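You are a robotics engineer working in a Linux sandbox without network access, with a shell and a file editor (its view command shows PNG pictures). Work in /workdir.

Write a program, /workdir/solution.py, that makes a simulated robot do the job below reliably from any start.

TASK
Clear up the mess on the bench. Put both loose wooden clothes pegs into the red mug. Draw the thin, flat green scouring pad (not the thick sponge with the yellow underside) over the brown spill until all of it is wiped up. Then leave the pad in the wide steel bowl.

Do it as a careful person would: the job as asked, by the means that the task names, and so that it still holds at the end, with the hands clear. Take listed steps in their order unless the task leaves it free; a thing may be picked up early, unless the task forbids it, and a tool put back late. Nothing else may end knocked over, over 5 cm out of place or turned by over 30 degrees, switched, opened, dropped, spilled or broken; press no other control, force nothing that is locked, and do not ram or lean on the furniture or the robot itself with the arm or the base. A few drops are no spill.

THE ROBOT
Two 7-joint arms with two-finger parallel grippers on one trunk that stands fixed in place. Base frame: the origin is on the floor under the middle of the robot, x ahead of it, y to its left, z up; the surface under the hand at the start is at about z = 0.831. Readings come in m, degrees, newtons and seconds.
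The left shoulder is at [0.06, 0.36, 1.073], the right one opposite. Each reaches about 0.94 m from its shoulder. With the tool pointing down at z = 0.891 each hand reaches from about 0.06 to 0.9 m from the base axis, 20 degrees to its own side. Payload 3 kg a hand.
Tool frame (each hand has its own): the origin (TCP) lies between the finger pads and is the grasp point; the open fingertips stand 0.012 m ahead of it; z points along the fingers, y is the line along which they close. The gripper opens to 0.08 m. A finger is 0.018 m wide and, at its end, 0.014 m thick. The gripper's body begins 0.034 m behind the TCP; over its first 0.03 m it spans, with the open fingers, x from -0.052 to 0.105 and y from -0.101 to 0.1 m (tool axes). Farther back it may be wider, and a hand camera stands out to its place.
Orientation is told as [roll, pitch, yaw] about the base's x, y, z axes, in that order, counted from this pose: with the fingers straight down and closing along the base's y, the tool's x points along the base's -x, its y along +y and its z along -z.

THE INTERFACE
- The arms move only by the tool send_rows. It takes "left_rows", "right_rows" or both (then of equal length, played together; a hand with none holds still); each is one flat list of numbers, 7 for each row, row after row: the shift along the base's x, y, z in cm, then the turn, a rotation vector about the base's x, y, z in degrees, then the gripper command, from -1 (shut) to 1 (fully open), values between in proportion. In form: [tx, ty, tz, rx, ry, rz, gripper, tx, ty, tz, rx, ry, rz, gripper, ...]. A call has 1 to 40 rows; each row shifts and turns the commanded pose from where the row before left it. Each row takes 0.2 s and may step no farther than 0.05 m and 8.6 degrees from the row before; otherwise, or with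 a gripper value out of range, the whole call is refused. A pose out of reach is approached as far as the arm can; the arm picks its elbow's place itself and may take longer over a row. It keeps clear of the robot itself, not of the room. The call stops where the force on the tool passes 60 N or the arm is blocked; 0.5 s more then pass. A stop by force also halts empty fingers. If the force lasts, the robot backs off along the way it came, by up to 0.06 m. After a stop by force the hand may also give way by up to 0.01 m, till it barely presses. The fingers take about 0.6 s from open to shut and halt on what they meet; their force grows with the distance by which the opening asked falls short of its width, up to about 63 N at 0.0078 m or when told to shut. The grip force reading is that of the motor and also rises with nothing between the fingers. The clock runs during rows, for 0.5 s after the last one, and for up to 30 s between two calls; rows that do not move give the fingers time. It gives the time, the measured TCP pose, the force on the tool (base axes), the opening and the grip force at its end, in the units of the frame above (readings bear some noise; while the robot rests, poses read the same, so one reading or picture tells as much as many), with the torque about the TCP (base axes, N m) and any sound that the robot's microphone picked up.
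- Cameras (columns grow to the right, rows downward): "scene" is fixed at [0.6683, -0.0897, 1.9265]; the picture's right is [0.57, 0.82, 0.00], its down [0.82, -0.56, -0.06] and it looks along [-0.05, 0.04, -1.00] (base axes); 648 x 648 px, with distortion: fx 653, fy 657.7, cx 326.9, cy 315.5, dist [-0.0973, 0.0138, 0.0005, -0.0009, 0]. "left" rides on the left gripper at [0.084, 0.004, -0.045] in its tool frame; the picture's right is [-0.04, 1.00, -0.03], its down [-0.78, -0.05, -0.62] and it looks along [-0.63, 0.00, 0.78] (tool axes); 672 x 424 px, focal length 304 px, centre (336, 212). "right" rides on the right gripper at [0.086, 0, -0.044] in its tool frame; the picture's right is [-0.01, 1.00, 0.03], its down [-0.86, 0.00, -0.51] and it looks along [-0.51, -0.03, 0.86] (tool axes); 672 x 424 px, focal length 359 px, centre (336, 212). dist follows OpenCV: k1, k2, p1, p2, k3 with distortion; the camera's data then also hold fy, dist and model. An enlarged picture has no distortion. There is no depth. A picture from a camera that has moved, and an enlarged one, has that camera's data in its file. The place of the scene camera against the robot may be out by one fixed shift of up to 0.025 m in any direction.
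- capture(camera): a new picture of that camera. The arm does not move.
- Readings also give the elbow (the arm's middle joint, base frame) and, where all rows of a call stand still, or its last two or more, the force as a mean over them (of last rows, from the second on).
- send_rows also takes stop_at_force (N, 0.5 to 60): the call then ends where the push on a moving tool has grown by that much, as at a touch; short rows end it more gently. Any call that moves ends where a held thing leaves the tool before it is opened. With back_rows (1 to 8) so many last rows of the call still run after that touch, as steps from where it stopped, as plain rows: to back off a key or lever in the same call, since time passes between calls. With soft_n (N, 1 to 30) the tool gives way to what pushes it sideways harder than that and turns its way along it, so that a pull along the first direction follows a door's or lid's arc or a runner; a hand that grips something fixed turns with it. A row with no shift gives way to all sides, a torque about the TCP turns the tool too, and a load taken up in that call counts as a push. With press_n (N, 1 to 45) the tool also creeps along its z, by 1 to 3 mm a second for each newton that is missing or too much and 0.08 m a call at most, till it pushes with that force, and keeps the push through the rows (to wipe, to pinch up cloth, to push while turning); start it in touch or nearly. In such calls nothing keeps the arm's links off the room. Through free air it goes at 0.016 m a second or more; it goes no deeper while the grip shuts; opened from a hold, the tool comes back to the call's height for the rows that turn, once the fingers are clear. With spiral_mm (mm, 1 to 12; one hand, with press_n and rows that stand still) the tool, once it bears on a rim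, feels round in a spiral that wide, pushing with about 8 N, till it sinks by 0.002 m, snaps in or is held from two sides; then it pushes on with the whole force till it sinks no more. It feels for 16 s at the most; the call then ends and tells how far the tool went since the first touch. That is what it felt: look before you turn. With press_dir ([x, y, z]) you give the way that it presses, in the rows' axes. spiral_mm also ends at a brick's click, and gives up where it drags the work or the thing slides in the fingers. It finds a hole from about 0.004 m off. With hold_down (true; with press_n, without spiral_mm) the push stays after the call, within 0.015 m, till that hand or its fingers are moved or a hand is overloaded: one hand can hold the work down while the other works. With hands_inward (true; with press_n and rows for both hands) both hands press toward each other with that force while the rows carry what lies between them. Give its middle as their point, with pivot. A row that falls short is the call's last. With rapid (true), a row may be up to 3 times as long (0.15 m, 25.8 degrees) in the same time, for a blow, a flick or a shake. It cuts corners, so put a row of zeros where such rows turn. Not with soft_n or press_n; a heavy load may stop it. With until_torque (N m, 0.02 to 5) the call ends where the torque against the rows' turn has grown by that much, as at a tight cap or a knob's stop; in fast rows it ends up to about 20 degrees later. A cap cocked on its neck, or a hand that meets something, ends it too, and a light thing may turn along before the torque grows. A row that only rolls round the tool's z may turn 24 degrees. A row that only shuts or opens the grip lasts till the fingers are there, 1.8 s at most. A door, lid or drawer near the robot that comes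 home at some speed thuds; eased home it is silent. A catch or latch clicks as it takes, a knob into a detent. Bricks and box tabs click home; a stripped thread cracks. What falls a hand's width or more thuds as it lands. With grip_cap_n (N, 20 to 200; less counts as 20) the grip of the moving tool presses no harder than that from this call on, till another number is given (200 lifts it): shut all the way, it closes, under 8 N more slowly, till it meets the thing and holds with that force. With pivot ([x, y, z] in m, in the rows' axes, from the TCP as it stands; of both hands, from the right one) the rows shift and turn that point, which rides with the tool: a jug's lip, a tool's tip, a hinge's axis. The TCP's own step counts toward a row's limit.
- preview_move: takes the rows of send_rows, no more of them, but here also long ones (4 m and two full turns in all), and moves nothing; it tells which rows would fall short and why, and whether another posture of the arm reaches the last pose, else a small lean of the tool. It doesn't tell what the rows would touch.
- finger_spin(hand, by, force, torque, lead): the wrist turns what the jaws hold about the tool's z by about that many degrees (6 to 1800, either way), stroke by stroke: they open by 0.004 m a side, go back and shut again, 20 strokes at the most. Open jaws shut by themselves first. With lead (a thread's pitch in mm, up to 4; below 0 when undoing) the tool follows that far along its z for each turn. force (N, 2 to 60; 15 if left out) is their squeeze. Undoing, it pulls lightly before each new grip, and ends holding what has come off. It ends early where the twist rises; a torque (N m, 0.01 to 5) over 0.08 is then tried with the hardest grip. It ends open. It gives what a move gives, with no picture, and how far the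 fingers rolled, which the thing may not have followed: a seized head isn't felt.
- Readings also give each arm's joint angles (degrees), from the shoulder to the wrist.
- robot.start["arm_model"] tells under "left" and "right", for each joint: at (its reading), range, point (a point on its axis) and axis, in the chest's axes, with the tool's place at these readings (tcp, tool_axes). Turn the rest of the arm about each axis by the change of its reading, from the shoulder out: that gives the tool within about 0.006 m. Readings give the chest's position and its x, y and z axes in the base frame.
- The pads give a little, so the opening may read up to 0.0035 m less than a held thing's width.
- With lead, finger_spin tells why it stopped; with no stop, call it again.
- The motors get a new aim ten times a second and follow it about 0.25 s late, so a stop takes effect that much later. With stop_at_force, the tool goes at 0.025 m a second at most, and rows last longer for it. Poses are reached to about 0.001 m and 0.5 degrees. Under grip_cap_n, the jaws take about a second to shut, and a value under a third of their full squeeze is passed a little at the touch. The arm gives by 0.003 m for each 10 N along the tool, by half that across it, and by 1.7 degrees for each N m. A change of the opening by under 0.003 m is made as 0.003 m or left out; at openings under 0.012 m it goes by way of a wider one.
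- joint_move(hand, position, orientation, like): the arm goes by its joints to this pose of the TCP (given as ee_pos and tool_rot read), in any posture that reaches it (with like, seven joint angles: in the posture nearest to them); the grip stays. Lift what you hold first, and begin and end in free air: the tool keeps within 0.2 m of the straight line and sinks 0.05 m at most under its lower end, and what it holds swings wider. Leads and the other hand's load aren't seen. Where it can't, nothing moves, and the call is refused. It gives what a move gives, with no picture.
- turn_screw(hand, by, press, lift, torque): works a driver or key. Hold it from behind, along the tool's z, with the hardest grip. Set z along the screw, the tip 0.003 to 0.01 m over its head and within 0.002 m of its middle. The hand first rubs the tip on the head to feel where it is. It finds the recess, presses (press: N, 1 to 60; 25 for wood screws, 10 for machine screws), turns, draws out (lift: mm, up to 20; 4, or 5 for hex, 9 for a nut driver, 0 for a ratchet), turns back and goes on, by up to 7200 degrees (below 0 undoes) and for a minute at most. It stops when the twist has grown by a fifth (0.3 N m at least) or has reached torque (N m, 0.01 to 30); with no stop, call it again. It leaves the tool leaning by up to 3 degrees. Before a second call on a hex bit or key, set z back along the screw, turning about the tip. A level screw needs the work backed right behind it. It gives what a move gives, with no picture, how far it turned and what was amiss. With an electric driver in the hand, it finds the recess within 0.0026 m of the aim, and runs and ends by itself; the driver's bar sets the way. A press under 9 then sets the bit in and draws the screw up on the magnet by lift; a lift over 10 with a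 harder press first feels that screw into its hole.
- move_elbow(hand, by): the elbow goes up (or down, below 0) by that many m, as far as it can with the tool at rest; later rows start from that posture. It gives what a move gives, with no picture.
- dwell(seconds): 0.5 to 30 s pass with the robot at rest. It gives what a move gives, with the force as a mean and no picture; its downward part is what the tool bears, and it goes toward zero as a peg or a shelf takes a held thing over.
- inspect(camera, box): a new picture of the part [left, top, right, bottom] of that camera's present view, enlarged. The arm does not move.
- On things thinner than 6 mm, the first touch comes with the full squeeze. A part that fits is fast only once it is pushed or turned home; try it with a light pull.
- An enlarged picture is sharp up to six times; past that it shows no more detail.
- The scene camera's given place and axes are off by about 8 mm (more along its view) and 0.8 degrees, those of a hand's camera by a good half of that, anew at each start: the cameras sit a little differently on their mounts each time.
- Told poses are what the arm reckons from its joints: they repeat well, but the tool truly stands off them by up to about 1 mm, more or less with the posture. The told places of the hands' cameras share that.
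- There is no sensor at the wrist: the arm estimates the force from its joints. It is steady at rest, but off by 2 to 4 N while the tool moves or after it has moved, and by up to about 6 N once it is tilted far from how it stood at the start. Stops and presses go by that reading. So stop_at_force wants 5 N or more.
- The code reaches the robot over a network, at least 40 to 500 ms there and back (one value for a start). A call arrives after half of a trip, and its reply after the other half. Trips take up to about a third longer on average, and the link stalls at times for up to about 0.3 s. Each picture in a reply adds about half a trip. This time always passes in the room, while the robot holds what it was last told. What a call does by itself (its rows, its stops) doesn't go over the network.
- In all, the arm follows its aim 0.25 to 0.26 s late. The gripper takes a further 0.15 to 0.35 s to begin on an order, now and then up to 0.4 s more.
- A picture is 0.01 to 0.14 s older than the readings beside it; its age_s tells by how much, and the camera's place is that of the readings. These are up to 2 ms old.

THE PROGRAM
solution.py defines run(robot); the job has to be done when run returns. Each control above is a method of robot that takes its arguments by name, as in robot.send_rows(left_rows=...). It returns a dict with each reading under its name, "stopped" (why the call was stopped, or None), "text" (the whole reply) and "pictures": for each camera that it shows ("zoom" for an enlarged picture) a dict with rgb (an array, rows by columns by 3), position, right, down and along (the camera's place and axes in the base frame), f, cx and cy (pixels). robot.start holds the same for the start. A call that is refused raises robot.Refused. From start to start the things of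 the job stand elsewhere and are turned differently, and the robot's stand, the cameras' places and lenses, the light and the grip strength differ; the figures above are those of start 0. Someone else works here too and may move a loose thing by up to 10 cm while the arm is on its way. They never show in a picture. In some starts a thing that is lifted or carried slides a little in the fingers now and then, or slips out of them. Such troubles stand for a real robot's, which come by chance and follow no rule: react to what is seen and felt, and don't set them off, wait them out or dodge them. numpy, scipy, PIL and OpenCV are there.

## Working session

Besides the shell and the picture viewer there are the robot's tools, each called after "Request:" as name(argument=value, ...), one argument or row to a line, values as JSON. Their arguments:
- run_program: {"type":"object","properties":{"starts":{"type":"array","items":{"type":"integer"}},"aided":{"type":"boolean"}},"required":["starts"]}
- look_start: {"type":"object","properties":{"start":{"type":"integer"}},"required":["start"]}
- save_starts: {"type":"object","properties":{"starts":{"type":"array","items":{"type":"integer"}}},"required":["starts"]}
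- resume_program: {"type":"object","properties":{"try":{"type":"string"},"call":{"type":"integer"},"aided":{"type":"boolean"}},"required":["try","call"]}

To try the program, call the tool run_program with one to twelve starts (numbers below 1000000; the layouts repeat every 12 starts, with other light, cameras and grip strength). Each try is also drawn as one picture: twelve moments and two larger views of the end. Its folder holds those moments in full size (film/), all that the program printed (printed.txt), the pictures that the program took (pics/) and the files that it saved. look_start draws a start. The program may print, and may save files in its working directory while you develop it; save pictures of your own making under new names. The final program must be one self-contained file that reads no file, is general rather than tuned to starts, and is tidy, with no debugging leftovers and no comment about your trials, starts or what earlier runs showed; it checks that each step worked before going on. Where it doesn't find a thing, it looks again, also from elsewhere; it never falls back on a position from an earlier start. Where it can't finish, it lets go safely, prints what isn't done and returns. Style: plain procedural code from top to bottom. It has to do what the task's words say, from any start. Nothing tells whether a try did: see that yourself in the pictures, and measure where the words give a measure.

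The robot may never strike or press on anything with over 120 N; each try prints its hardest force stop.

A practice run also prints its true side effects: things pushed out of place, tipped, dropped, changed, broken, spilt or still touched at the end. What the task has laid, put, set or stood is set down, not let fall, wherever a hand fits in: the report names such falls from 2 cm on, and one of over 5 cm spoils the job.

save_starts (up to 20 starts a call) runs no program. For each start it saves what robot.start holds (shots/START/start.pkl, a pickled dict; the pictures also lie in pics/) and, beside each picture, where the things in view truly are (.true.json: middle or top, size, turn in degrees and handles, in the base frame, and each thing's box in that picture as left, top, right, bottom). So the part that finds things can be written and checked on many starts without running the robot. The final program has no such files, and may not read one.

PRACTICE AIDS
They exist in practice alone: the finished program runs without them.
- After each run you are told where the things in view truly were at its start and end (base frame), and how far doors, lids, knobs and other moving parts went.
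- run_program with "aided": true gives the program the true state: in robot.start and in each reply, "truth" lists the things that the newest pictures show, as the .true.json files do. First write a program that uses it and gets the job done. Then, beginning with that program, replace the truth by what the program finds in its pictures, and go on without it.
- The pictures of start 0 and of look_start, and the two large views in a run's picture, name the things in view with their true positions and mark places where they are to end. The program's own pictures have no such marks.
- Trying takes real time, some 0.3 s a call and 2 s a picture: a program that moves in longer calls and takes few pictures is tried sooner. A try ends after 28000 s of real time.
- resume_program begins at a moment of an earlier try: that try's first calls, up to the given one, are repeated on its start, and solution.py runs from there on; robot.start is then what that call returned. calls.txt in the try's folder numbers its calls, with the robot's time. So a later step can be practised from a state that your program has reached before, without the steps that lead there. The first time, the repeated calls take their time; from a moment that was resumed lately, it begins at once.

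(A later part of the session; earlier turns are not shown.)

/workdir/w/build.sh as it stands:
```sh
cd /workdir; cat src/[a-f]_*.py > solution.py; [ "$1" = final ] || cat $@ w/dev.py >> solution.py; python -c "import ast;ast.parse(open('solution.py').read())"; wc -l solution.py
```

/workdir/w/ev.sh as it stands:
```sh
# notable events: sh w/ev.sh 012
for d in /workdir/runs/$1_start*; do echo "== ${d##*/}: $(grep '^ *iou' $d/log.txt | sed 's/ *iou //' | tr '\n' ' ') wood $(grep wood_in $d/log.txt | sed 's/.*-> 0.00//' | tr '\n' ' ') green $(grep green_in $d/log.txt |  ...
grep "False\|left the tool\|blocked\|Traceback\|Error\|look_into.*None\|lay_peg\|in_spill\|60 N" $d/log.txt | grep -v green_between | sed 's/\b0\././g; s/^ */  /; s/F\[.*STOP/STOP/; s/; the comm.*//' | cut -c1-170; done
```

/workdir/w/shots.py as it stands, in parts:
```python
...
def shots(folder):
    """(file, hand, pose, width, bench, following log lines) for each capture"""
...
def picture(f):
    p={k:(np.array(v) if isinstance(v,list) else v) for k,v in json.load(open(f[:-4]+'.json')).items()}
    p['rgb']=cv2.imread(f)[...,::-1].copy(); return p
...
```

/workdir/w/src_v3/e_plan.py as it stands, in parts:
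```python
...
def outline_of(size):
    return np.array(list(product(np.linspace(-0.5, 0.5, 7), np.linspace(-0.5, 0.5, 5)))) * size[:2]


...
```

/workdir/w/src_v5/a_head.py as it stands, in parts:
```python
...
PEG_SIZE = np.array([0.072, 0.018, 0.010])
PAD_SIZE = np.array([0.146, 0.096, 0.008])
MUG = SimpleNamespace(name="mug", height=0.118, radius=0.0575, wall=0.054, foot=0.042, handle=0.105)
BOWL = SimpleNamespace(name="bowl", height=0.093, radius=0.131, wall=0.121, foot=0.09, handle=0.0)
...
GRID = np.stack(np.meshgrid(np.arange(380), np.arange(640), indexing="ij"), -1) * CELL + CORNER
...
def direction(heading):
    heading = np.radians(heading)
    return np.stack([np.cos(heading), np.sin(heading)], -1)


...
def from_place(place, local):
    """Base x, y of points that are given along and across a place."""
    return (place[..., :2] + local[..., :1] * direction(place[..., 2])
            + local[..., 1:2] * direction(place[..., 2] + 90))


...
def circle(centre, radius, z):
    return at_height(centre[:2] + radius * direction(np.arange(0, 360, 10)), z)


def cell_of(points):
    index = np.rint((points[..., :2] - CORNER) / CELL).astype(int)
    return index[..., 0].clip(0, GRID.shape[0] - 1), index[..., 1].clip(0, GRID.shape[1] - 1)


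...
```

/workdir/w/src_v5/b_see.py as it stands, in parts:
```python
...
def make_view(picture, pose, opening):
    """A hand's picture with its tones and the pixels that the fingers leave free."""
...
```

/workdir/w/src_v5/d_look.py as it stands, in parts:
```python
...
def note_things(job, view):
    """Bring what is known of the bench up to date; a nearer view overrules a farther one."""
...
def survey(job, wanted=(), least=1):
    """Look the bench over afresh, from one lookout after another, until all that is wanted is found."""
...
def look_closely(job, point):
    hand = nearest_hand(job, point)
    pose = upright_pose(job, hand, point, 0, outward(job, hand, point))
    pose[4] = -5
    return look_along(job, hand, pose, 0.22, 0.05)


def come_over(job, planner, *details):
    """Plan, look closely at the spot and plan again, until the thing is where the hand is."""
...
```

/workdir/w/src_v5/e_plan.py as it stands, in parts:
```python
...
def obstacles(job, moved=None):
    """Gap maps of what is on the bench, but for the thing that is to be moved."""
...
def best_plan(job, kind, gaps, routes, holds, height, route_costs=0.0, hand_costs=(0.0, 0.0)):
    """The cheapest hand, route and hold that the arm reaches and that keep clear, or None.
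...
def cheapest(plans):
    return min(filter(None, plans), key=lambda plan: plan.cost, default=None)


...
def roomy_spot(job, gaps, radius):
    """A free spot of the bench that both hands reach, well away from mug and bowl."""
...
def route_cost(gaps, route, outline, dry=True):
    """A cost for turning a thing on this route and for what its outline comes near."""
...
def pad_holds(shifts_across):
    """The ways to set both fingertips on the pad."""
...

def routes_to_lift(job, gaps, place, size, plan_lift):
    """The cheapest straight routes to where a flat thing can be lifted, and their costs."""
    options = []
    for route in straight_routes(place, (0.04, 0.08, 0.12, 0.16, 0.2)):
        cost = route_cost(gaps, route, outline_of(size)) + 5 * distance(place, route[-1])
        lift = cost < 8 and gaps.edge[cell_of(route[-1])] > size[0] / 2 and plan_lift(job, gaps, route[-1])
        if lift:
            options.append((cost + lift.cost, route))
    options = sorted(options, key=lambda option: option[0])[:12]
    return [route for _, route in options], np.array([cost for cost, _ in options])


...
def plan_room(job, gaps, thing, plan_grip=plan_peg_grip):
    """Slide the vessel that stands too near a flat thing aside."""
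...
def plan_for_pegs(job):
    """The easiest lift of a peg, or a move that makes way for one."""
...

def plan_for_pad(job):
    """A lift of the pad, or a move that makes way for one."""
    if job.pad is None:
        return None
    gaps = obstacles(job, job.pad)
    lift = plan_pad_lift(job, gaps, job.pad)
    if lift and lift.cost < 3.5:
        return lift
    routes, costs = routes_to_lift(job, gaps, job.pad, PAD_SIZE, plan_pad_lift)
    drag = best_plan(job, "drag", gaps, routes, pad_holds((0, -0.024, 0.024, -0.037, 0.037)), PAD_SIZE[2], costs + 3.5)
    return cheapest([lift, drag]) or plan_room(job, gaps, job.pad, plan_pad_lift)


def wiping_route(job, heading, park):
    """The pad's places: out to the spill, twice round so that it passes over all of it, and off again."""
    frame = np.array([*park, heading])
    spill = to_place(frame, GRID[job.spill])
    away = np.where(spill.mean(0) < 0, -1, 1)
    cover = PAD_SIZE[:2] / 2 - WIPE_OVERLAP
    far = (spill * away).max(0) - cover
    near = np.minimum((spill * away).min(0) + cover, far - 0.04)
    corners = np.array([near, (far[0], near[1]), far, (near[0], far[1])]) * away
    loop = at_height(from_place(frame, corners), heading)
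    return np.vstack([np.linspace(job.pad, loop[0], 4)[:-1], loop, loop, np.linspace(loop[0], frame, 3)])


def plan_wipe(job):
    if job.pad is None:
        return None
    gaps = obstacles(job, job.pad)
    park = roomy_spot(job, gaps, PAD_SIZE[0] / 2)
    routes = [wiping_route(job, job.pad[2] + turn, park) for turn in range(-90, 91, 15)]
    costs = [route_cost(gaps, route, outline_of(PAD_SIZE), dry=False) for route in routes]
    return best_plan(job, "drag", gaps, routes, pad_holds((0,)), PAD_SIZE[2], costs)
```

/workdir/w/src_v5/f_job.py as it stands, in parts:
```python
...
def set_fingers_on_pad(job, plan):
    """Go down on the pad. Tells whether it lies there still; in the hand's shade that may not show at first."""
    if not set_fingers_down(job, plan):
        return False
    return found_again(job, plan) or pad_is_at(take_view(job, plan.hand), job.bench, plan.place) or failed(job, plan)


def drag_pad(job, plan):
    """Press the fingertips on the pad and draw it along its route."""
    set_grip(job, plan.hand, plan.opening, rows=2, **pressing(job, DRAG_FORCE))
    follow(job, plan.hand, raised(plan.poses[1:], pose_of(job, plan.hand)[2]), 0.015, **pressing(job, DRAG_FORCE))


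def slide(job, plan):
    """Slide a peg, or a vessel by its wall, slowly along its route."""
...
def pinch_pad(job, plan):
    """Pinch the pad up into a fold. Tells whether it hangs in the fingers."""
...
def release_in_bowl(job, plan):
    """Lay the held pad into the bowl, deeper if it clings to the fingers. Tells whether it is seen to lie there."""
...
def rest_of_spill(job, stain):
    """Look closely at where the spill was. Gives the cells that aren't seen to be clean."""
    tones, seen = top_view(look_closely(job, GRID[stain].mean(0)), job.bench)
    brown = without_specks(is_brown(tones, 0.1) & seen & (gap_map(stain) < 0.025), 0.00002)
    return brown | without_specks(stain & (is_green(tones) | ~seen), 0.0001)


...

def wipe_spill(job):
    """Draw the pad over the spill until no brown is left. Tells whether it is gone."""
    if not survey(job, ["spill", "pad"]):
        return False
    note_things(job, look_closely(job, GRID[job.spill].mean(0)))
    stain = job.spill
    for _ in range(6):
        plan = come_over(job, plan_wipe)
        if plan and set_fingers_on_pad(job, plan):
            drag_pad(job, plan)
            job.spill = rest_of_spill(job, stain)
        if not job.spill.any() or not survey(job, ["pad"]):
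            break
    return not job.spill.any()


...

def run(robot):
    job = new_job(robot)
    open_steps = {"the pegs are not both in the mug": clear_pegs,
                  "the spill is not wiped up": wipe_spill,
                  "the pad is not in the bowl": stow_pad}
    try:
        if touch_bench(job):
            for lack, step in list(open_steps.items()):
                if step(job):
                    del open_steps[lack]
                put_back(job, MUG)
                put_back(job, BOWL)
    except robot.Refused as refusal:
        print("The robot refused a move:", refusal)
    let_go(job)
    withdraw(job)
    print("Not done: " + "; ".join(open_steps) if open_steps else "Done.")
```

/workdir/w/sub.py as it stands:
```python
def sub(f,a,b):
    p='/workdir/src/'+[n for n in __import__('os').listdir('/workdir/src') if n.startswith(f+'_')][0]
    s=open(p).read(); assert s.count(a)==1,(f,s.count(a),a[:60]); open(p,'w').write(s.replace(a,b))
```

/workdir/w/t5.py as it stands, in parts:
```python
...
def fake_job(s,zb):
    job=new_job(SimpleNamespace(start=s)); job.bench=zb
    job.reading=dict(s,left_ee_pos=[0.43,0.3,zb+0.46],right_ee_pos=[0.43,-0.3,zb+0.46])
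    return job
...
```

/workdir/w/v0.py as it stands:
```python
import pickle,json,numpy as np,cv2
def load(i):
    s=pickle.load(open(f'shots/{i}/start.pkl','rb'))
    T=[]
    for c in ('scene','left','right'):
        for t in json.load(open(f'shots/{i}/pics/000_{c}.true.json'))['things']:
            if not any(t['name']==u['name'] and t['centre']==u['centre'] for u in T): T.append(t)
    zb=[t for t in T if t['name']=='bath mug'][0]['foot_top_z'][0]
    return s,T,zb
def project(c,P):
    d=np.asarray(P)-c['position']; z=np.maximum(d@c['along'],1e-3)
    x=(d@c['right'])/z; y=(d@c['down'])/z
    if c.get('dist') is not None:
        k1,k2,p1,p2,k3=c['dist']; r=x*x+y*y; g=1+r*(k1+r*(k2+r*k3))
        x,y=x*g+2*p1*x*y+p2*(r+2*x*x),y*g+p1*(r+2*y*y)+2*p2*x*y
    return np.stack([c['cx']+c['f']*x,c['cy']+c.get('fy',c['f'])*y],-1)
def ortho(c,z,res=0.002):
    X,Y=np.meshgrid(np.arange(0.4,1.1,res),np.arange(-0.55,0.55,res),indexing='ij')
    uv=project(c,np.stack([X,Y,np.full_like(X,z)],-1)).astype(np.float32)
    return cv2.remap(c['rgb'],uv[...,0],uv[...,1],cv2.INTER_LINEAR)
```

```bash
cd /workdir && cat > w/e4.py <<'E'
import sys,re; sys.path.insert(0,'w')
from sub import sub
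p='src/e_plan.py'; s=open(p).read()
a=s.index('def plan_for_pad(job):'); b=s.index('def wiping_route'); s=s[:a]+s[b:]
a=s.index('def plan_wipe(job):'); s=s[:a]+'''def plan_wipe(job, gaps, pad):
    park = roomy_spot(job, gaps, PAD_SIZE[0] / 2)
    routes = [wiping_route(job, pad, pad[2] + turn, park) for turn in range(-90, 91, 15)]
    costs = [route_cost(gaps, route, outline_of(PAD_SIZE), dry=False) for route in routes]
    return best_plan(job, "wipe", gaps, routes, pad_holds((0,)), PAD_SIZE[2], costs)


def plan_for_pad(job, plan_use):
    """A wipe with the pad or a lift of it, or a move that makes way for that."""
    if job.pad is None:
        return None
    gaps = obstacles(job, job.pad)
    use = plan_use(job, gaps, job.pad)
    if use and use.cost < 5:
        return use
    routes, costs = routes_to_use(job, gaps, job.pad, PAD_SIZE, plan_use)
    drag = best_plan(job, "drag", gaps, routes, pad_holds((0, -0.024, 0.024, -0.037, 0.037)), PAD_SIZE[2], costs + 1)
    return cheapest([use, drag]) or plan_room(job, gaps, job.pad, plan_use)
'''
s=s.replace('routes_to_lift','routes_to_use'); open(p,'w').write(s)
sub('e','def wiping_route(job, heading, park):','def wiping_route(job, pad, heading, park):')
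sub('e','np.linspace(job.pad, loop[0], 4)','np.linspace(pad, loop[0], 4)')
sub('e','''size, plan_lift):
    """The cheapest straight routes to where a flat thing can be lifted, and their costs."""''','''size, plan_use):
    """The cheapest straight routes to where a flat thing can be taken for a use, and their costs."""''')
sub('e','''        lift = cost < 8 and gaps.edge[cell_of(route[-1])] > size[0] / 2 and plan_lift(job, gaps, route[-1])
        if lift:
            options.append((cost + lift.cost, route))''','''        use = cost < 8 and gaps.edge[cell_of(route[-1])] > size[0] / 2 and plan_use(job, gaps, route[-1])
        if use:
            options.append((cost + use.cost, route))''')
p='src/f_job.py'; s=open(p).read()
a=s.index('def wipe_spill(job):'); b=s.index('def run(robot):')
s=s[:a]+'''def reach_pad(job, plan_use):
    """Make way as needed and set the fingers on the pad for a use. Gives its plan, or None."""
    for _ in range(8):
        if not survey(job, ["pad"]):
            break
        plan = come_over(job, plan_for_pad, plan_use)
        if plan and plan.kind in (MUG.name, BOWL.name):
            slide(job, plan)
        elif plan and set_fingers_on_pad(job, plan):
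            if plan.kind != "drag":
                return plan
            drag_pad(job, plan)
    return None


def wipe_spill(job):
    """Draw the pad over the spill until no brown is left. Tells whether it is gone."""
    if not survey(job, ["spill"]):
        return False
    note_things(job, look_closely(job, GRID[job.spill].mean(0)))
    stain = job.spill
    for _ in range(5):
        plan = job.spill.any() and reach_pad(job, plan_wipe)
        if not plan:
            break
        drag_pad(job, plan)
        job.spill = rest_of_spill(job, stain)
    return not job.spill.any()


def stow_pad(job):
    """Leave the pad in the bowl. Tells whether it lies there."""
    for _ in range(6):
        plan = reach_pad(job, plan_pad_lift)
        if not plan:
            break
        if pinch_pad(job, plan) and release_in_bowl(job, plan):
            return True
    return False


'''+s[b:]
open(p,'w').write(s)
E
python w/e4.py && nproc && cat > w/t17.py <<'E'
# Monte Carlo of the pad planners on displaced arrangements
import sys; sys.path.insert(0,'w')
from t5 import *
from shots import *
from multiprocessing import Pool
def sim(job):
    o=[]
    for _ in range(5):
        t=time.time(); p=plan_for_pad(job,plan_wipe)
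        if not p: o.append(f'NONE({time.time()-t:.0f}s)'); break
        o.append(f'{p.kind[0]}{p.cost:.0f}'+(f'({time.time()-t:.0f}s)' if time.time()-t>3 else ''))
        if p.kind=='wipe': break
        k='pad' if p.kind=='drag' else p.kind
        setattr(job,k,getattr(job,k)+(*(p.poses[-1,:2]-p.poses[0,:2]),0))
    return '>'.join(o)
def one(d):
    S=shots(d)[2:4]; base=fake_job(v0.load(0)[0],S[0]['bench']); rng=np.random.default_rng(int(d[-2:]))
    for s in S: note_things(base,make_view(picture(s['file']),s['pose'],s['width']))
    base.pegs=[]; o=[d[-2:]]
    for what in sys.argv[1:]:
        for _ in range(200):
            job=SimpleNamespace(**vars(base))
            for k in('mug','bowl','pad'): setattr(job,k,getattr(job,k)+(*rng.normal(0,0.007,2),0))
            if what=='-': break
            setattr(job,what,getattr(job,what)+(*rng.uniform(0.05,0.1)*direction(rng.uniform(0,360)),0)); q=getattr(job,what); g=obstacles(job,q)
            c=cell_of(from_place(q,outline_of(PAD_SIZE)) if what=='pad' else circle(q,0.06 if what=='mug' else 0.12,0))
            if min(m[c].min() for m in vars(g).values())>0.002: break
        else: continue
        o.append(what[0]+':'+sim(job))
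    return ' '.join(o)
job=fake_job(v0.load(0)[0],0.845); vars(job).update(pickle.load(open('w/j4809.pkl','rb'))); print('4809',sim(job))
cv2.setNumThreads(0)
with Pool(4) as P: print('\n'.join(P.map(one,sorted(glob.glob('runs/027_*')),1)))
E
OMP_NUM_THREADS=1 OPENBLAS_NUM_THREADS=1 timeout 570 python w/t17.py - - pad pad pad mug mug bowl bowl
```

```text
2
4809 d7(11s)>w5
72 -:w1 -:w1 p:w1 p:w1 p:w1 m:w1 m:w1 b:w2 b:w1
73 -:w1 -:w1 p:w1 p:w1 p:w1 m:w1 m:w1 b:w1 b:w1
74 -:w1 -:w1 p:w1 p:w1 p:w2 m:w1 m:w1 b:w1 b:w1
75 -:w1 -:w1 p:w1 p:w1 p:w2 m:w1 m:w1 b:w3 b:w2
76 -:w1 -:w1 p:w1 p:w1 p:w1 m:w1 m:w1 b:w2 b:w1
77 -:w4 -:w4 p:d6(23s)>w4 p:d6(15s)>w4 p:w4 m:d5(11s)>w4 m:d7(8s)>w6(8s) b:w5 b:w7(10s)
78 -:w1 -:w1 p:w1 p:w1 p:w1 m:w1 m:w1 b:w1 b:w1
79 -:w1 -:w2 p:w2 p:w2 p:w1 m:w1 m:w5(30s) b:w3 b:w2
80 -:w1 -:w1 p:w2 p:w1 p:w1 m:w2 m:w1 b:w1 b:w1
81 -:w3 -:w3 p:w5 p:w3 p:w3 m:w3 m:m12(33s)>w2 b:d8(10s)>w5 b:d11(10s)>w6(8s)
82 -:w1 -:w1 p:w1 p:w1 p:w1 m:w1 m:w1 b:w1 b:w1
83 -:w1 -:w1 p:w2 p:w2 p:w1 m:w2 m:w1 b:w3 b:w3
```

```bash
cd /workdir && cat > w/t18.py <<'E'
# Monte Carlo of the peg planners on scattered pegs
import sys; sys.path.insert(0,'w')
from t5 import *
from shots import *
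from multiprocessing import Pool
def sim(job):
    o=[]
    for _ in range(5):
        p=plan_for_pegs(job)
        if not p: o.append(f'NONE{job.pegs[0].round(2)}'); break
        o.append(f'{p.kind[0]}{p.cost:.0f}'); mv=p.poses[-1,:2]-p.poses[0,:2]
        if p.kind=='lift': break
        if p.kind in('mug','bowl'): setattr(job,p.kind,getattr(job,p.kind)+(*mv,0)); continue
        job.pegs=[np.array([*(p.place[:2]+mv),p.poses[0,5] if p.kind=='shift' else p.place[2]])]
    return '>'.join(o)
def one(d):
    S=shots(d)[2:4]; base=fake_job(v0.load(0)[0],S[0]['bench']); rng=np.random.default_rng(int(d[-2:]))
    for s in S: note_things(base,make_view(picture(s['file']),s['pose'],s['width']))
    P=base.pegs; base.pegs=[]; o=[d[-2:]]; g=obstacles(base)
    while len(o)<15:
        q=np.array([*(P[rng.integers(len(P))][:2]+rng.uniform(0.03,0.22)*direction(rng.uniform(0,360))),rng.uniform(-90,90)])
        c=cell_of(from_place(q,outline_of(PEG_SIZE)))
        if min(g.mug[c].min()+0.015,g.bowl[c].min()+0.04,g.clutter[c].min(),g.edge[c].min())<0: continue
        job=SimpleNamespace(**vars(base)); job.pegs=[q]; o.append(sim(job))
    return ' '.join(o)
cv2.setNumThreads(0)
with Pool(2) as P: print('\n'.join(P.map(one,sorted(glob.glob('runs/027_*')),1)))
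E
OMP_NUM_THREADS=1 OPENBLAS_NUM_THREADS=1 timeout 575 python w/t18.py
```

```text
72 l3 l2 l3 l2 l1 l1 l11 m21>s16>l0 m14>l4 l6 l1 l1 b15>s5>l1 l2
73 s3>l1 l0 s6>l1 s5>l1 s2>l1 l1 l3 l6 b15>l2 l2 l0 s3>l1 l0 l2
74 l4 s7>l3 l0 s3>l1 s4>l0 l5 l1 b20>l11 l0 l0 l1 l3 p8>l0 s4>l0
75 b14>s4>l1 l5 b16>l7 l1 l10 s6>l0 l1 s5>l1 l1 b17>l8 l1 b14>l5 l2 b14>l4
76 s5>l1 s9>l0 m13>s5>l0 s14>l0 NONE[  0.96   0.1  -49.  ] l1 l1 s5>l0 l6 l3 s3>l1 l0 l0 s2>l0
77 l5 l3 s2>l0 l10 m21>s14>l1 l4 m26>s13>l0 l12 l5 l3 b16>s6>l1 l9 s12>l2 NONE[ 0.97 -0.04 46.27]
78 l5 l9 l5 l4 l8 l0 l7 l3 l5 l1 l3 l0 l4 l5
79 l1 l3 m12>l1 l5 l4 l0 l0 l0 l4 s3>l1 l10 l0 l2 l1
80 l3 m12>l2 l1 l1 l3 s4>l1 l0 l1 s3>l0 l2 l3 l3 l1 m10>l1
81 l8 l5 l7 l8 b16>l3 m16>s11>l0 l8 l1 l5 l1 l6 l1 l4 l4
82 l3 l0 l0 s5>l0 l1 l0 m10>l0 l1 l2 l0 l2 l2 s2>l0 m10>s2>l0
83 m10>s4>l1 l3 s9>l1 s3>l1 l9 m10>s4>l2 l9 m11>s4>l2 s3>l1 l7 m11>l1 l4 s2>l0 m10>s4>l2
```

```bash
cd /workdir && cp -r src w/src_v6 && sed -i 's/ plan_wipe / /' w/dev.py && sh w/build.sh
```

```text
1248 solution.py
```

Request:
run_program(
  starts=[4809],
  aided=true,
)

```text
start 4809: the program ran to its end; ended at 299 s after 123 calls; force stops 0; side effects: none; picture: runs/029_start4809/film.png
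truly, at the start (base frame, m): clothes peg middle [0.765, -0.019, 0.85], turned -128.0 degrees; bath mug middle [0.611, 0.154, 0.903], turned -72.0 degrees; clothes peg middle [0.828, 0.113, 0.85], turned 45.0 degrees; scouring pad middle [0.601, -0.017, 0.849]; steel bowl middle [0.701, -0.287, 0.891], turned 175.0 degrees
truly, at the end (base frame, m): clothes peg middle [0.634, 0.127, 0.863], turned -113.0 degrees; bath mug middle [0.611, 0.154, 0.903], turned -72.0 degrees; clothes peg middle [0.617, 0.13, 0.853], turned 28.0 degrees; scouring pad middle [0.695, -0.292, 0.888]; steel bowl middle [0.701, -0.287, 0.891], turned 175.0 degrees
truly, parts that move: peg jaw turns from 0 (shut) to 14 (open) degrees: -0 at the start, -0 to -0 on the way, -0 at the end; top bench chest drawer slides from 0 (shut) to 535 (open) mm: -0 at the start, -0 to -0 on the way, -0 at the end; peg jaw turns from 0 (shut) to 14 (open) degrees: -0 at the start, -0 to -0 on the way, -0 at the end; second bench chest drawer slides from 0 (shut) to 535 (open) mm: 0 at the start, 0 to 0 on the way, 0 at the end; peg jaw turns from 0 (shut) to 14 (open) degrees: -0 at the start, -0 to -0 on the way, -0 at the end; peg jaw turns from 0 (shut) to 14 (open) degrees: -0 at the start, -0 to -0 on the way, -0 at the end; peg jaw turns from 0 (shut) to 14 (open) degrees: -0 at the start, -0 to -0 on the way, -0 at the end; peg jaw turns from 0 (shut) to 14 (open) degrees: -0 at the start, -0 to -0 on the way, -0 at the end
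Done.
```

```bash
cd /workdir && sh w/ev.sh 029; sh w/build.sh final; md5sum solution.py; awk 'length>120' solution.py
```

```text
== 029_start4809: mug 0.98 mug 0.51 pad 1.00 pad 0.87 pad 1.00  wood 08 18  green 139  rest 0.0  costs lr0.2 lr0.3 ll1.1 ll0.9 lr1.4 lr1.1 dr6.6 dr6.6 wr4.6 wr4.7 lr0.6 lr0.7 
  grip_peg() -> False
1197 solution.py
6f0f6cfc4948318d3b8e3d9f68b02042  solution.py
```

Request:
run_program(
  starts=[96000,96001,96002,96003,96004,96005,96006,96007,96008,96009,96010,96011],
)

```text
start 96000: the program ran to its end; ended at 264 s after 108 calls; force stops 0; side effects: none; picture: runs/030_start96000/film.png
truly, at the start (base frame, m): clothes peg middle [0.747, 0.051, 0.836], turned -52.0 degrees; bath mug middle [0.623, 0.251, 0.89], turned -62.0 degrees; clothes peg middle [0.523, -0.107, 0.836], turned 70.0 degrees; scouring pad middle [0.678, -0.107, 0.836]; steel bowl middle [0.723, -0.365, 0.877], turned -180.0 degrees; soap box middle [0.604, -0.596, 0.842], turned -90.0 degrees; soap box lid middle [0.599, 0.404, 0.845], turned -180.0 degrees; peg jaw middle [0.519, -0.101, 0.836], turned to -0.0 degrees (shut 0.0, open 14.0); bar of soap middle [0.83, 0.219, 0.848], turned 178.0 degrees; bar of soap middle [0.834, 0.168, 0.848], turned -177.0 degrees
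truly, at the end (base frame, m): clothes peg middle [0.63, 0.232, 0.839], turned -32.0 degrees; bath mug middle [0.623, 0.251, 0.89], turned -62.0 degrees; clothes peg middle [0.632, 0.241, 0.851], turned 36.0 degrees; scouring pad middle [0.727, -0.367, 0.875]; steel bowl middle [0.723, -0.365, 0.877], turned -180.0 degrees
truly, parts that move: peg jaw turns from 0 (shut) to 14 (open) degrees: -0 at the start, -0 to -0 on the way, -0 at the end; peg jaw turns from 0 (shut) to 14 (open) degrees: -0 at the start, -0 to -0 on the way, -0 at the end; peg jaw turns from 0 (shut) to 14 (open) degrees: -0 at the start, -0 to -0 on the way, -0 at the end; right bench cupboard door turns from 0 (shut) to 108 (open) degrees: 0 at the start, 0 to 0 on the way, 0 at the end; peg jaw turns from 0 (shut) to 14 (open) degrees: -0 at the start, -0 to -0 on the way, -0 at the end; peg jaw turns from 0 (shut) to 14 (open) degrees: -0 at the start, -0 to -0 on the way, -0 at the end; peg jaw turns from 0 (shut) to 14 (open) degrees: -0 at the start, -0 to -0 on the way, -0 at the end; peg jaw turns from 0 (shut) to 14 (open) degrees: -0 at the start, -0 to -0 on the way, -0 at the end
Done.

start 96001: the program ran to its end; ended at 295 s after 123 calls; force stops 0; side effects: none; picture: runs/030_start96001/film.png
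truly, at the start (base frame, m): clothes peg middle [0.626, 0.069, 0.834], turned -157.0 degrees; bath mug middle [0.544, 0.215, 0.887], turned 64.0 degrees; clothes peg middle [0.532, -0.121, 0.834], turned -154.0 degrees; scouring pad middle [0.678, -0.025, 0.833]; steel bowl middle [0.701, -0.348, 0.875], turned 178.0 degrees; soap box lid middle [0.658, 0.387, 0.842], turned 160.0 degrees; peg jaw middle [0.624, 0.062, 0.833], turned to -0.0 degrees (shut 0.0, open 14.0); peg jaw middle [0.53, -0.128, 0.833], turned to -0.0 degrees (shut 0.0, open 14.0); bar of soap middle [0.834, 0.231, 0.845], turned 176.0 degrees; bar of soap middle [0.836, 0.18, 0.845], turned -179.0 degrees; soap saucer middle [0.835, 0.205, 0.835], turned 178.0 degrees
truly, at the end (base frame, m): clothes peg middle [0.557, 0.226, 0.838], turned -156.0 degrees; bath mug middle [0.543, 0.215, 0.887], turned 64.0 degrees; clothes peg middle [0.554, 0.241, 0.838], turned -156.0 degrees; scouring pad middle [0.702, -0.347, 0.872]; steel bowl middle [0.701, -0.348, 0.875], turned 178.0 degrees
truly, parts that move: peg jaw turns from 0 (shut) to 14 (open) degrees: -0 at the start, -0 to -0 on the way, -0 at the end; peg jaw turns from 0 (shut) to 14 (open) degrees: -0 at the start, -0 to -0 on the way, -0 at the end; peg jaw turns from 0 (shut) to 14 (open) degrees: -0 at the start, -0 to -0 on the way, -0 at the end; top bench chest drawer slides from 0 (shut) to 535 (open) mm: -0 at the start, -0 to -0 on the way, -0 at the end; right bench cupboard door turns from 0 (shut) to 108 (open) degrees: 0 at the start, 0 to 0 on the way, 0 at the end; peg jaw turns from 0 (shut) to 14 (open) degrees: -0 at the start, -0 to -0 on the way, -0 at the end; peg jaw turns from 0 (shut) to 14 (open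) degrees: -0 at the start, -0 to -0 on the way, -0 at the end; peg jaw turns from 0 (shut) to 14 (open) degrees: -0 at the start, -0 to -0 on the way, -0 at the end
Done.

start 96002: the program ran to its end; ended at 289 s after 114 calls; force stops 0; side effects: none; picture: runs/030_start96002/film.png
truly, at the start (base frame, m): clothes peg middle [0.692, 0.088, 0.832], turned -1.0 degrees; bath mug middle [0.589, 0.301, 0.885], turned -95.0 degrees; clothes peg middle [0.535, -0.055, 0.832], turned 107.0 degrees; scouring pad middle [0.683, -0.071, 0.831]; steel bowl middle [0.753, -0.29, 0.873], turned -175.0 degrees; peg jaw middle [0.528, -0.052, 0.831], turned to -0.0 degrees (shut 0.0, open 14.0)
truly, at the end (base frame, m): clothes peg middle [0.585, 0.273, 0.836], turned 1.0 degrees; bath mug middle [0.589, 0.301, 0.885], turned -95.0 degrees; clothes peg middle [0.591, 0.284, 0.845], turned 69.0 degrees; scouring pad middle [0.751, -0.288, 0.87]; steel bowl middle [0.753, -0.29, 0.873], turned -175.0 degrees
truly, parts that move: peg jaw turns from 0 (shut) to 14 (open) degrees: -0 at the start, -0 to -0 on the way, -0 at the end; peg jaw turns from 0 (shut) to 14 (open) degrees: -0 at the start, -0 to -0 on the way, -0 at the end; peg jaw turns from 0 (shut) to 14 (open) degrees: -0 at the start, -0 to -0 on the way, -0 at the end; right bench cupboard door turns from 0 (shut) to 108 (open) degrees: 0 at the start, 0 to 0 on the way, 0 at the end; top bench chest drawer slides from 0 (shut) to 535 (open) mm: 0 at the start, 0 to 0 on the way, 0 at the end; peg jaw turns from 0 (shut) to 14 (open) degrees: -0 at the start, -0 to -0 on the way, -0 at the end; peg jaw turns from 0 (shut) to 14 (open) degrees: -0 at the start, -0 to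 -0 on the way, -0 at the end; peg jaw turns from 0 (shut) to 14 (open) degrees: -0 at the start, -0 to -0 on the way, -0 at the end
Done.

start 96003: the program ran to its end; ended at 341 s after 136 calls; force stops 0; side effects: none; picture: runs/030_start96003/film.png
truly, at the start (base frame, m): clothes peg middle [0.803, -0.112, 0.837], turned -24.0 degrees; bath mug middle [0.657, 0.231, 0.89], turned -154.0 degrees; clothes peg middle [0.599, 0.105, 0.837], turned -9.0 degrees; scouring pad middle [0.625, -0.089, 0.836]; steel bowl middle [0.711, -0.325, 0.878], turned 177.0 degrees; peg jaw middle [0.605, 0.11, 0.836], turned to -0.0 degrees (shut 0.0, open 14.0); soap box lid middle [0.643, 0.49, 0.845], turned -144.0 degrees; bar of soap middle [0.855, 0.201, 0.848], turned 180.0 degrees; bar of soap middle [0.854, 0.252, 0.848], turned 175.0 degrees; soap saucer middle [0.854, 0.226, 0.838], turned 177.0 degrees
truly, at the end (base frame, m): clothes peg middle [0.636, 0.225, 0.84], turned 24.0 degrees; bath mug middle [0.657, 0.231, 0.89], turned -154.0 degrees; clothes peg middle [0.645, 0.208, 0.841], turned 25.0 degrees; scouring pad middle [0.709, -0.323, 0.875]; steel bowl middle [0.711, -0.325, 0.878], turned 177.0 degrees
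truly, parts that move: peg jaw turns from 0 (shut) to 14 (open) degrees: -0 at the start, -0 to -0 on the way, -0 at the end; peg jaw turns from 0 (shut) to 14 (open) degrees: -0 at the start, -0 to -0 on the way, -0 at the end; peg jaw turns from 0 (shut) to 14 (open) degrees: -0 at the start, -0 to -0 on the way, -0 at the end; top bench chest drawer slides from 0 (shut) to 535 (open) mm: -0 at the start, -0 to -0 on the way, -0 at the end; peg jaw turns from 0 (shut) to 14 (open) degrees: -0 at the start, -0 to -0 on the way, -0 at the end; right bench cupboard door turns from 0 (shut) to 108 (open) degrees: 0 at the start, 0 to 0 on the way, 0 at the end; peg jaw turns from 0 (shut) to 14 (open) degrees: -0 at the start, -0 to -0 on the way, -0 at the end; peg jaw turns from 0 (shut) to 14 (open) degrees: -0 at the start, -0 to -0 on the way, -0 at the end
Done.

start 96004: the program ran to its end; ended at 317 s after 122 calls; force stops 0; side effects: none; picture: runs/030_start96004/film.png
truly, at the start (base frame, m): clothes peg middle [0.925, 0.097, 0.843], turned -33.0 degrees; bath mug middle [0.644, 0.322, 0.896], turned 123.0 degrees; clothes peg middle [0.558, 0.167, 0.843], turned 65.0 degrees; scouring pad middle [0.625, -0.049, 0.842]; steel bowl middle [0.702, -0.286, 0.884], turned 175.0 degrees; soap box middle [0.563, -0.506, 0.849], turned -95.0 degrees
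truly, at the end (base frame, m): clothes peg middle [0.638, 0.335, 0.856], turned 7.0 degrees; bath mug middle [0.644, 0.322, 0.896], turned 123.0 degrees; clothes peg middle [0.619, 0.351, 0.847], turned 51.0 degrees; scouring pad middle [0.707, -0.286, 0.881]; steel bowl middle [0.702, -0.286, 0.884], turned 175.0 degrees
truly, parts that move: peg jaw turns from 0 (shut) to 14 (open) degrees: -0 at the start, -0 to -0 on the way, -0 at the end; peg jaw turns from 0 (shut) to 14 (open) degrees: -0 at the start, -0 to -0 on the way, -0 at the end; right bench cupboard door turns from 0 (shut) to 108 (open) degrees: 0 at the start, 0 to 0 on the way, 0 at the end; top bench chest drawer slides from 0 (shut) to 535 (open) mm: -0 at the start, -0 to -0 on the way, -0 at the end; peg jaw turns from 0 (shut) to 14 (open) degrees: -0 at the start, -0 to -0 on the way, -0 at the end; peg jaw turns from 0 (shut) to 14 (open) degrees: -0 at the start, -0 to -0 on the way, -0 at the end; peg jaw turns from 0 (shut) to 14 (open) degrees: -0 at the start, -0 to -0 on the way, -0 at the end; peg jaw turns from 0 (shut) to 14 (open) degrees: -0 at the start, -0 to -0 on the way, -0 at the end
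Done.

start 96005: the program ran to its end; ended at 344 s after 127 calls; force stops 0; side effects: none; picture: runs/030_start96005/film.png
truly, at the start (base frame, m): clothes peg middle [0.768, 0.051, 0.832], turned -6.0 degrees; bath mug middle [0.643, 0.266, 0.886], turned -68.0 degrees; clothes peg middle [0.822, -0.103, 0.832], turned -90.0 degrees; scouring pad middle [0.676, -0.007, 0.831]; steel bowl middle [0.792, -0.311, 0.873], turned -178.0 degrees; soap box lid middle [0.649, 0.455, 0.841], turned -178.0 degrees
truly, at the end (base frame, m): clothes peg middle [0.652, 0.26, 0.835], turned 0.0 degrees; bath mug middle [0.643, 0.266, 0.886], turned -68.0 degrees; clothes peg middle [0.649, 0.241, 0.836], turned -5.0 degrees; scouring pad middle [0.787, -0.317, 0.871]; steel bowl middle [0.792, -0.311, 0.873], turned -178.0 degrees
truly, parts that move: peg jaw turns from 0 (shut) to 14 (open) degrees: -0 at the start, -0 to -0 on the way, -0 at the end; peg jaw turns from 0 (shut) to 14 (open) degrees: -0 at the start, -0 to -0 on the way, -0 at the end; top bench chest drawer slides from 0 (shut) to 535 (open) mm: -0 at the start, -0 to -0 on the way, -0 at the end; second bench chest drawer slides from 0 (shut) to 535 (open) mm: 0 at the start, 0 to 0 on the way, 0 at the end; right bench cupboard door turns from 0 (shut) to 108 (open) degrees: 0 at the start, 0 to 0 on the way, 0 at the end; peg jaw turns from 0 (shut) to 14 (open) degrees: -0 at the start, -0 to -0 on the way, -0 at the end; peg jaw turns from 0 (shut) to 14 (open) degrees: -0 at the start, -0 to -0 on the way, -0 at the end; peg jaw turns from 0 (shut) to 14 (open) degrees: -0 at the start, -0 to -0 on the way, -0 at the end
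Done.

start 96006: the program ran to its end; ended at 330 s after 142 calls; force stops 0; side effects: none; picture: runs/030_start96006/film.png
truly, at the start (base frame, m): clothes peg middle [0.747, 0.011, 0.834], turned 82.0 degrees; bath mug middle [0.538, 0.234, 0.888], turned 24.0 degrees; clothes peg middle [0.556, 0.106, 0.834], turned 167.0 degrees; scouring pad middle [0.609, -0.02, 0.833]; steel bowl middle [0.716, -0.278, 0.875], turned -178.0 degrees; peg jaw middle [0.55, 0.102, 0.834], turned to -0.0 degrees (shut 0.0, open 14.0); bar of soap middle [0.812, 0.258, 0.846], turned -175.0 degrees; bar of soap middle [0.806, 0.31, 0.846], turned 180.0 degrees; soap saucer middle [0.809, 0.284, 0.836], turned -178.0 degrees; peg jaw middle [0.742, 0.016, 0.834], turned to -0.0 degrees (shut 0.0, open 14.0); soap box lid middle [0.625, 0.511, 0.843], turned -161.0 degrees; soap box middle [0.604, -0.512, 0.84], turned -88.0 degrees
truly, at the end (base frame, m): clothes peg middle [0.557, 0.238, 0.838], turned 82.0 degrees; bath mug middle [0.538, 0.234, 0.888], turned 24.0 degrees; clothes peg middle [0.566, 0.243, 0.847], turned 130.0 degrees; scouring pad middle [0.713, -0.287, 0.873]; steel bowl middle [0.716, -0.278, 0.875], turned -178.0 degrees
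truly, parts that move: peg jaw turns from 0 (shut) to 14 (open) degrees: -0 at the start, -0 to -0 on the way, -0 at the end; peg jaw turns from 0 (shut) to 14 (open) degrees: -0 at the start, -0 to -0 on the way, -0 at the end; top bench chest drawer slides from 0 (shut) to 535 (open) mm: -0 at the start, -0 to -0 on the way, -0 at the end; peg jaw turns from 0 (shut) to 14 (open) degrees: -0 at the start, -0 to -0 on the way, -0 at the end; peg jaw turns from 0 (shut) to 14 (open) degrees: -0 at the start, -0 to -0 on the way, -0 at the end; peg jaw turns from 0 (shut) to 14 (open) degrees: -0 at the start, -0 to -0 on the way, -0 at the end; peg jaw turns from 0 (shut) to 14 (open) degrees: -0 at the start, -0 to -0 on the way, -0 at the end; peg jaw turns from 0 (shut) to 14 (open) degrees: -0 at the start, -0 to -0 on the way, -0 at the end
Done.

start 96007: the program ran to its end; ended at 262 s after 112 calls; force stops 0; side effects: none; picture: runs/030_start96007/film.png
truly, at the start (base frame, m): clothes peg middle [0.532, -0.044, 0.849], turned 99.0 degrees; bath mug middle [0.672, 0.217, 0.902], turned 103.0 degrees; clothes peg middle [0.567, 0.063, 0.849], turned -45.0 degrees; scouring pad middle [0.653, -0.073, 0.848]; steel bowl middle [0.701, -0.304, 0.89], turned 177.0 degrees; soap box lid middle [0.615, 0.471, 0.857], turned 177.0 degrees; peg jaw middle [0.575, 0.064, 0.848], turned to -0.0 degrees (shut 0.0, open 14.0); peg jaw middle [0.526, -0.04, 0.848], turned to -0.0 degrees (shut 0.0, open 14.0); bar of soap middle [0.837, 0.275, 0.86], turned 175.0 degrees; soap box middle [0.571, -0.528, 0.855], turned -93.0 degrees; bar of soap middle [0.838, 0.223, 0.86], turned -180.0 degrees; soap saucer middle [0.838, 0.249,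 0.85], turned 177.0 degrees; khaki wiping cloth middle [0.853, -0.33, 0.824], its own corners [[0.852, -0.28, 0.719], [0.836, -0.371, 0.718], [0.895, -0.408, 0.844], [0.835, -0.274, 0.935]], 15% lying open
truly, at the end (base frame, m): clothes peg middle [0.657, 0.228, 0.852], turned 131.0 degrees; bath mug middle [0.672, 0.217, 0.902], turned 103.0 degrees; clothes peg middle [0.673, 0.247, 0.853], turned -36.0 degrees; scouring pad middle [0.7, -0.303, 0.887]; steel bowl middle [0.701, -0.304, 0.89], turned 177.0 degrees
truly, parts that move: peg jaw turns from 0 (shut) to 14 (open) degrees: -0 at the start, -0 to -0 on the way, -0 at the end; peg jaw turns from 0 (shut) to 14 (open) degrees: -0 at the start, -0 to -0 on the way, -0 at the end; peg jaw turns from 0 (shut) to 14 (open) degrees: -0 at the start, -0 to -0 on the way, -0 at the end; top bench chest drawer slides from 0 (shut) to 535 (open) mm: -0 at the start, -0 to -0 on the way, -0 at the end; second bench chest drawer slides from 0 (shut) to 535 (open) mm: 0 at the start, 0 to 0 on the way, 0 at the end; right bench cupboard door turns from 0 (shut) to 108 (open) degrees: 0 at the start, 0 to 0 on the way, 0 at the end; peg jaw turns from 0 (shut) to 14 (open) degrees: -0 at the start, -0 to -0 on the way, -0 at the end; peg jaw turns from 0 (shut) to 14 (open) degrees: -0 at the start, -0 to -0 on the way, -0 at the end
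Done.

start 96008: the program ran to its end; ended at 324 s after 137 calls; force stops 0; side effects: none; picture: runs/030_start96008/film.png
truly, at the start (base frame, m): clothes peg middle [0.67, 0.106, 0.845], turned -37.0 degrees; bath mug middle [0.646, 0.267, 0.899], turned 99.0 degrees; clothes peg middle [0.51, 0.105, 0.845], turned 75.0 degrees; scouring pad middle [0.687, -0.077, 0.845]; steel bowl middle [0.716, -0.3, 0.886], turned -179.0 degrees; peg jaw middle [0.506, 0.111, 0.845], turned to -0.0 degrees (shut 0.0, open 14.0); peg jaw middle [0.677, 0.107, 0.845], turned to -0.0 degrees (shut 0.0, open 14.0); bar of soap middle [0.817, 0.235, 0.857], turned -176.0 degrees; bar of soap middle [0.811, 0.286, 0.857], turned 179.0 degrees; soap box lid middle [0.594, 0.486, 0.854], turned -159.0 degrees; soap saucer middle [0.814, 0.26, 0.847], turned -179.0 degrees
truly, at the end (base frame, m): clothes peg middle [0.648, 0.296, 0.849], turned -29.0 degrees; bath mug middle [0.646, 0.267, 0.899], turned 99.0 degrees; clothes peg middle [0.634, 0.282, 0.852], turned 144.0 degrees; scouring pad middle [0.715, -0.304, 0.884]; steel bowl middle [0.716, -0.3, 0.886], turned -179.0 degrees
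truly, parts that move: peg jaw turns from 0 (shut) to 14 (open) degrees: -0 at the start, -0 to -0 on the way, -0 at the end; peg jaw turns from 0 (shut) to 14 (open) degrees: -0 at the start, -0 to -0 on the way, -0 at the end; top bench chest drawer slides from 0 (shut) to 535 (open) mm: -0 at the start, -0 to -0 on the way, -0 at the end; right bench cupboard door turns from 0 (shut) to 108 (open) degrees: 0 at the start, 0 to 0 on the way, 0 at the end; peg jaw turns from 0 (shut) to 14 (open) degrees: -0 at the start, -0 to -0 on the way, -0 at the end; peg jaw turns from 0 (shut) to 14 (open) degrees: -0 at the start, -0 to -0 on the way, -0 at the end; peg jaw turns from 0 (shut) to 14 (open) degrees: -0 at the start, -0 to -0 on the way, -0 at the end; peg jaw turns from 0 (shut) to 14 (open) degrees: -0 at the start, -0 to -0 on the way, -0 at the end
Done.

start 96009: the program ran to its end; ended at 289 s after 114 calls; force stops 0; side effects: none; picture: runs/030_start96009/film.png
truly, at the start (base frame, m): clothes peg middle [0.765, -0.019, 0.85], turned -128.0 degrees; bath mug middle [0.611, 0.154, 0.903], turned -72.0 degrees; clothes peg middle [0.828, 0.113, 0.85], turned 45.0 degrees; scouring pad middle [0.601, -0.017, 0.849]; steel bowl middle [0.701, -0.287, 0.891], turned 175.0 degrees; bench lamp switch rocker middle [0.843, -0.615, 1.112], turned to 7.0 degrees (shut -7.0, open 7.0)
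truly, at the end (base frame, m): clothes peg middle [0.602, 0.139, 0.854], turned -115.0 degrees; bath mug middle [0.611, 0.154, 0.903], turned -72.0 degrees; clothes peg middle [0.618, 0.131, 0.861], turned 25.0 degrees; scouring pad middle [0.703, -0.289, 0.888]; steel bowl middle [0.701, -0.287, 0.891], turned 175.0 degrees
truly, parts that move: bench lamp switch rocker turns from -7 (shut) to 7 (open) degrees: 7 at the start, 7 to 7 on the way, 7 at the end; peg jaw turns from 0 (shut) to 14 (open) degrees: -0 at the start, -0 to -0 on the way, -0 at the end; top bench chest drawer slides from 0 (shut) to 535 (open) mm: -0 at the start, -0 to -0 on the way, -0 at the end; peg jaw turns from 0 (shut) to 14 (open) degrees: -0 at the start, -0 to -0 on the way, -0 at the end; second bench chest drawer slides from 0 (shut) to 535 (open) mm: 0 at the start, 0 to 0 on the way, 0 at the end; peg jaw turns from 0 (shut) to 14 (open) degrees: -0 at the start, -0 to -0 on the way, -0 at the end; peg jaw turns from 0 (shut) to 14 (open) degrees: -0 at the start, -0 to -0 on the way, -0 at the end; peg jaw turns from 0 (shut) to 14 (open) degrees: -0 at the start, -0 to -0 on the way, -0 at the end
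Done.

start 96010: the program ran to its end; ended at 270 s after 113 calls; force stops 0; side effects: scourer on the floor; picture: runs/030_start96010/film.png
truly, at the start (base frame, m): clothes peg middle [0.639, 0.167, 0.836], turned -133.0 degrees; bath mug middle [0.6, 0.289, 0.889], turned -37.0 degrees; clothes peg middle [0.745, 0.143, 0.836], turned 84.0 degrees; scouring pad middle [0.642, -0.054, 0.835]; steel bowl middle [0.72, -0.288, 0.877], turned -178.0 degrees; soap box lid middle [0.581, 0.512, 0.845], turned 165.0 degrees; peg jaw middle [0.64, 0.16, 0.835], turned to -0.0 degrees (shut 0.0, open 14.0); bar of soap middle [0.804, 0.301, 0.847], turned -180.0 degrees; bar of soap middle [0.81, 0.249, 0.847], turned -175.0 degrees
truly, at the end (base frame, m): clothes peg middle [0.63, 0.266, 0.84], turned -122.0 degrees; bath mug middle [0.6, 0.288, 0.889], turned -36.0 degrees; clothes peg middle [0.605, 0.278, 0.84], turned 81.0 degrees; scouring pad middle [0.366, -0.325, 0.0]; steel bowl middle [0.72, -0.288, 0.877], turned -178.0 degrees
truly, parts that move: peg jaw turns from 0 (shut) to 14 (open) degrees: -0 at the start, -0 to -0 on the way, -0 at the end; peg jaw turns from 0 (shut) to 14 (open) degrees: -0 at the start, -0 to -0 on the way, -0 at the end; peg jaw turns from 0 (shut) to 14 (open) degrees: -0 at the start, -0 to -0 on the way, -0 at the end; top bench chest drawer slides from 0 (shut) to 535 (open) mm: -0 at the start, -0 to -0 on the way, -0 at the end; peg jaw turns from 0 (shut) to 14 (open) degrees: -0 at the start, -0 to -0 on the way, -0 at the end; peg jaw turns from 0 (shut) to 14 (open) degrees: -0 at the start, -0 to -0 on the way, -0 at the end; peg jaw turns from 0 (shut) to 14 (open) degrees: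 -0 at the start, -0 to -0 on the way, -0 at the end; peg jaw turns from 0 (shut) to 14 (open) degrees: -0 at the start, -0 to -0 on the way, -0 at the end
Not done: the pad is not in the bowl

start 96011: the program ran to its end; ended at 468 s after 180 calls; force stops 0; side effects: none; picture: runs/030_start96011/film.png
truly, at the start (base frame, m): clothes peg middle [0.497, 0.19, 0.847], turned -161.0 degrees; bath mug middle [0.636, 0.254, 0.9], turned -175.0 degrees; clothes peg middle [0.524, 0.266, 0.847], turned -144.0 degrees; scouring pad middle [0.616, -0.031, 0.846]; steel bowl middle [0.727, -0.265, 0.888], turned -177.0 degrees; peg jaw middle [0.523, 0.259, 0.846], turned to -0.0 degrees (shut 0.0, open 14.0); peg jaw middle [0.495, 0.183, 0.846], turned to -0.0 degrees (shut 0.0, open 14.0); soap box lid middle [0.612, 0.483, 0.855], turned -121.0 degrees; bar of soap middle [0.811, 0.273, 0.858], turned -174.0 degrees; bar of soap middle [0.804, 0.324, 0.858], turned -179.0 degrees
truly, at the end (base frame, m): clothes peg middle [0.614, 0.267, 0.851], turned -172.0 degrees; bath mug middle [0.635, 0.259, 0.9], turned -175.0 degrees; clothes peg middle [0.622, 0.245, 0.853], turned -150.0 degrees; scouring pad middle [0.729, -0.265, 0.885]; steel bowl middle [0.727, -0.265, 0.888], turned -177.0 degrees
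truly, parts that move: peg jaw turns from 0 (shut) to 14 (open) degrees: -0 at the start, -0 to -0 on the way, -0 at the end; peg jaw turns from 0 (shut) to 14 (open) degrees: -0 at the start, -0 to -0 on the way, -0 at the end; right bench cupboard door turns from 0 (shut) to 108 (open) degrees: 0 at the start, 0 to 0 on the way, 0 at the end; top bench chest drawer slides from 0 (shut) to 535 (open) mm: -0 at the start, -0 to -0 on the way, -0 at the end; peg jaw turns from 0 (shut) to 14 (open) degrees: -0 at the start, -0 to -0 on the way, -0 at the end; peg jaw turns from 0 (shut) to 14 (open) degrees: -0 at the start, -0 to -0 on the way, -0 at the end; peg jaw turns from 0 (shut) to 14 (open) degrees: -0 at the start, -0 to -0 on the way, -0 at the end; second bench chest drawer slides from 0 (shut) to 535 (open) mm: 0 at the start, 0 to 0 on the way, 0 at the end
Done.
```

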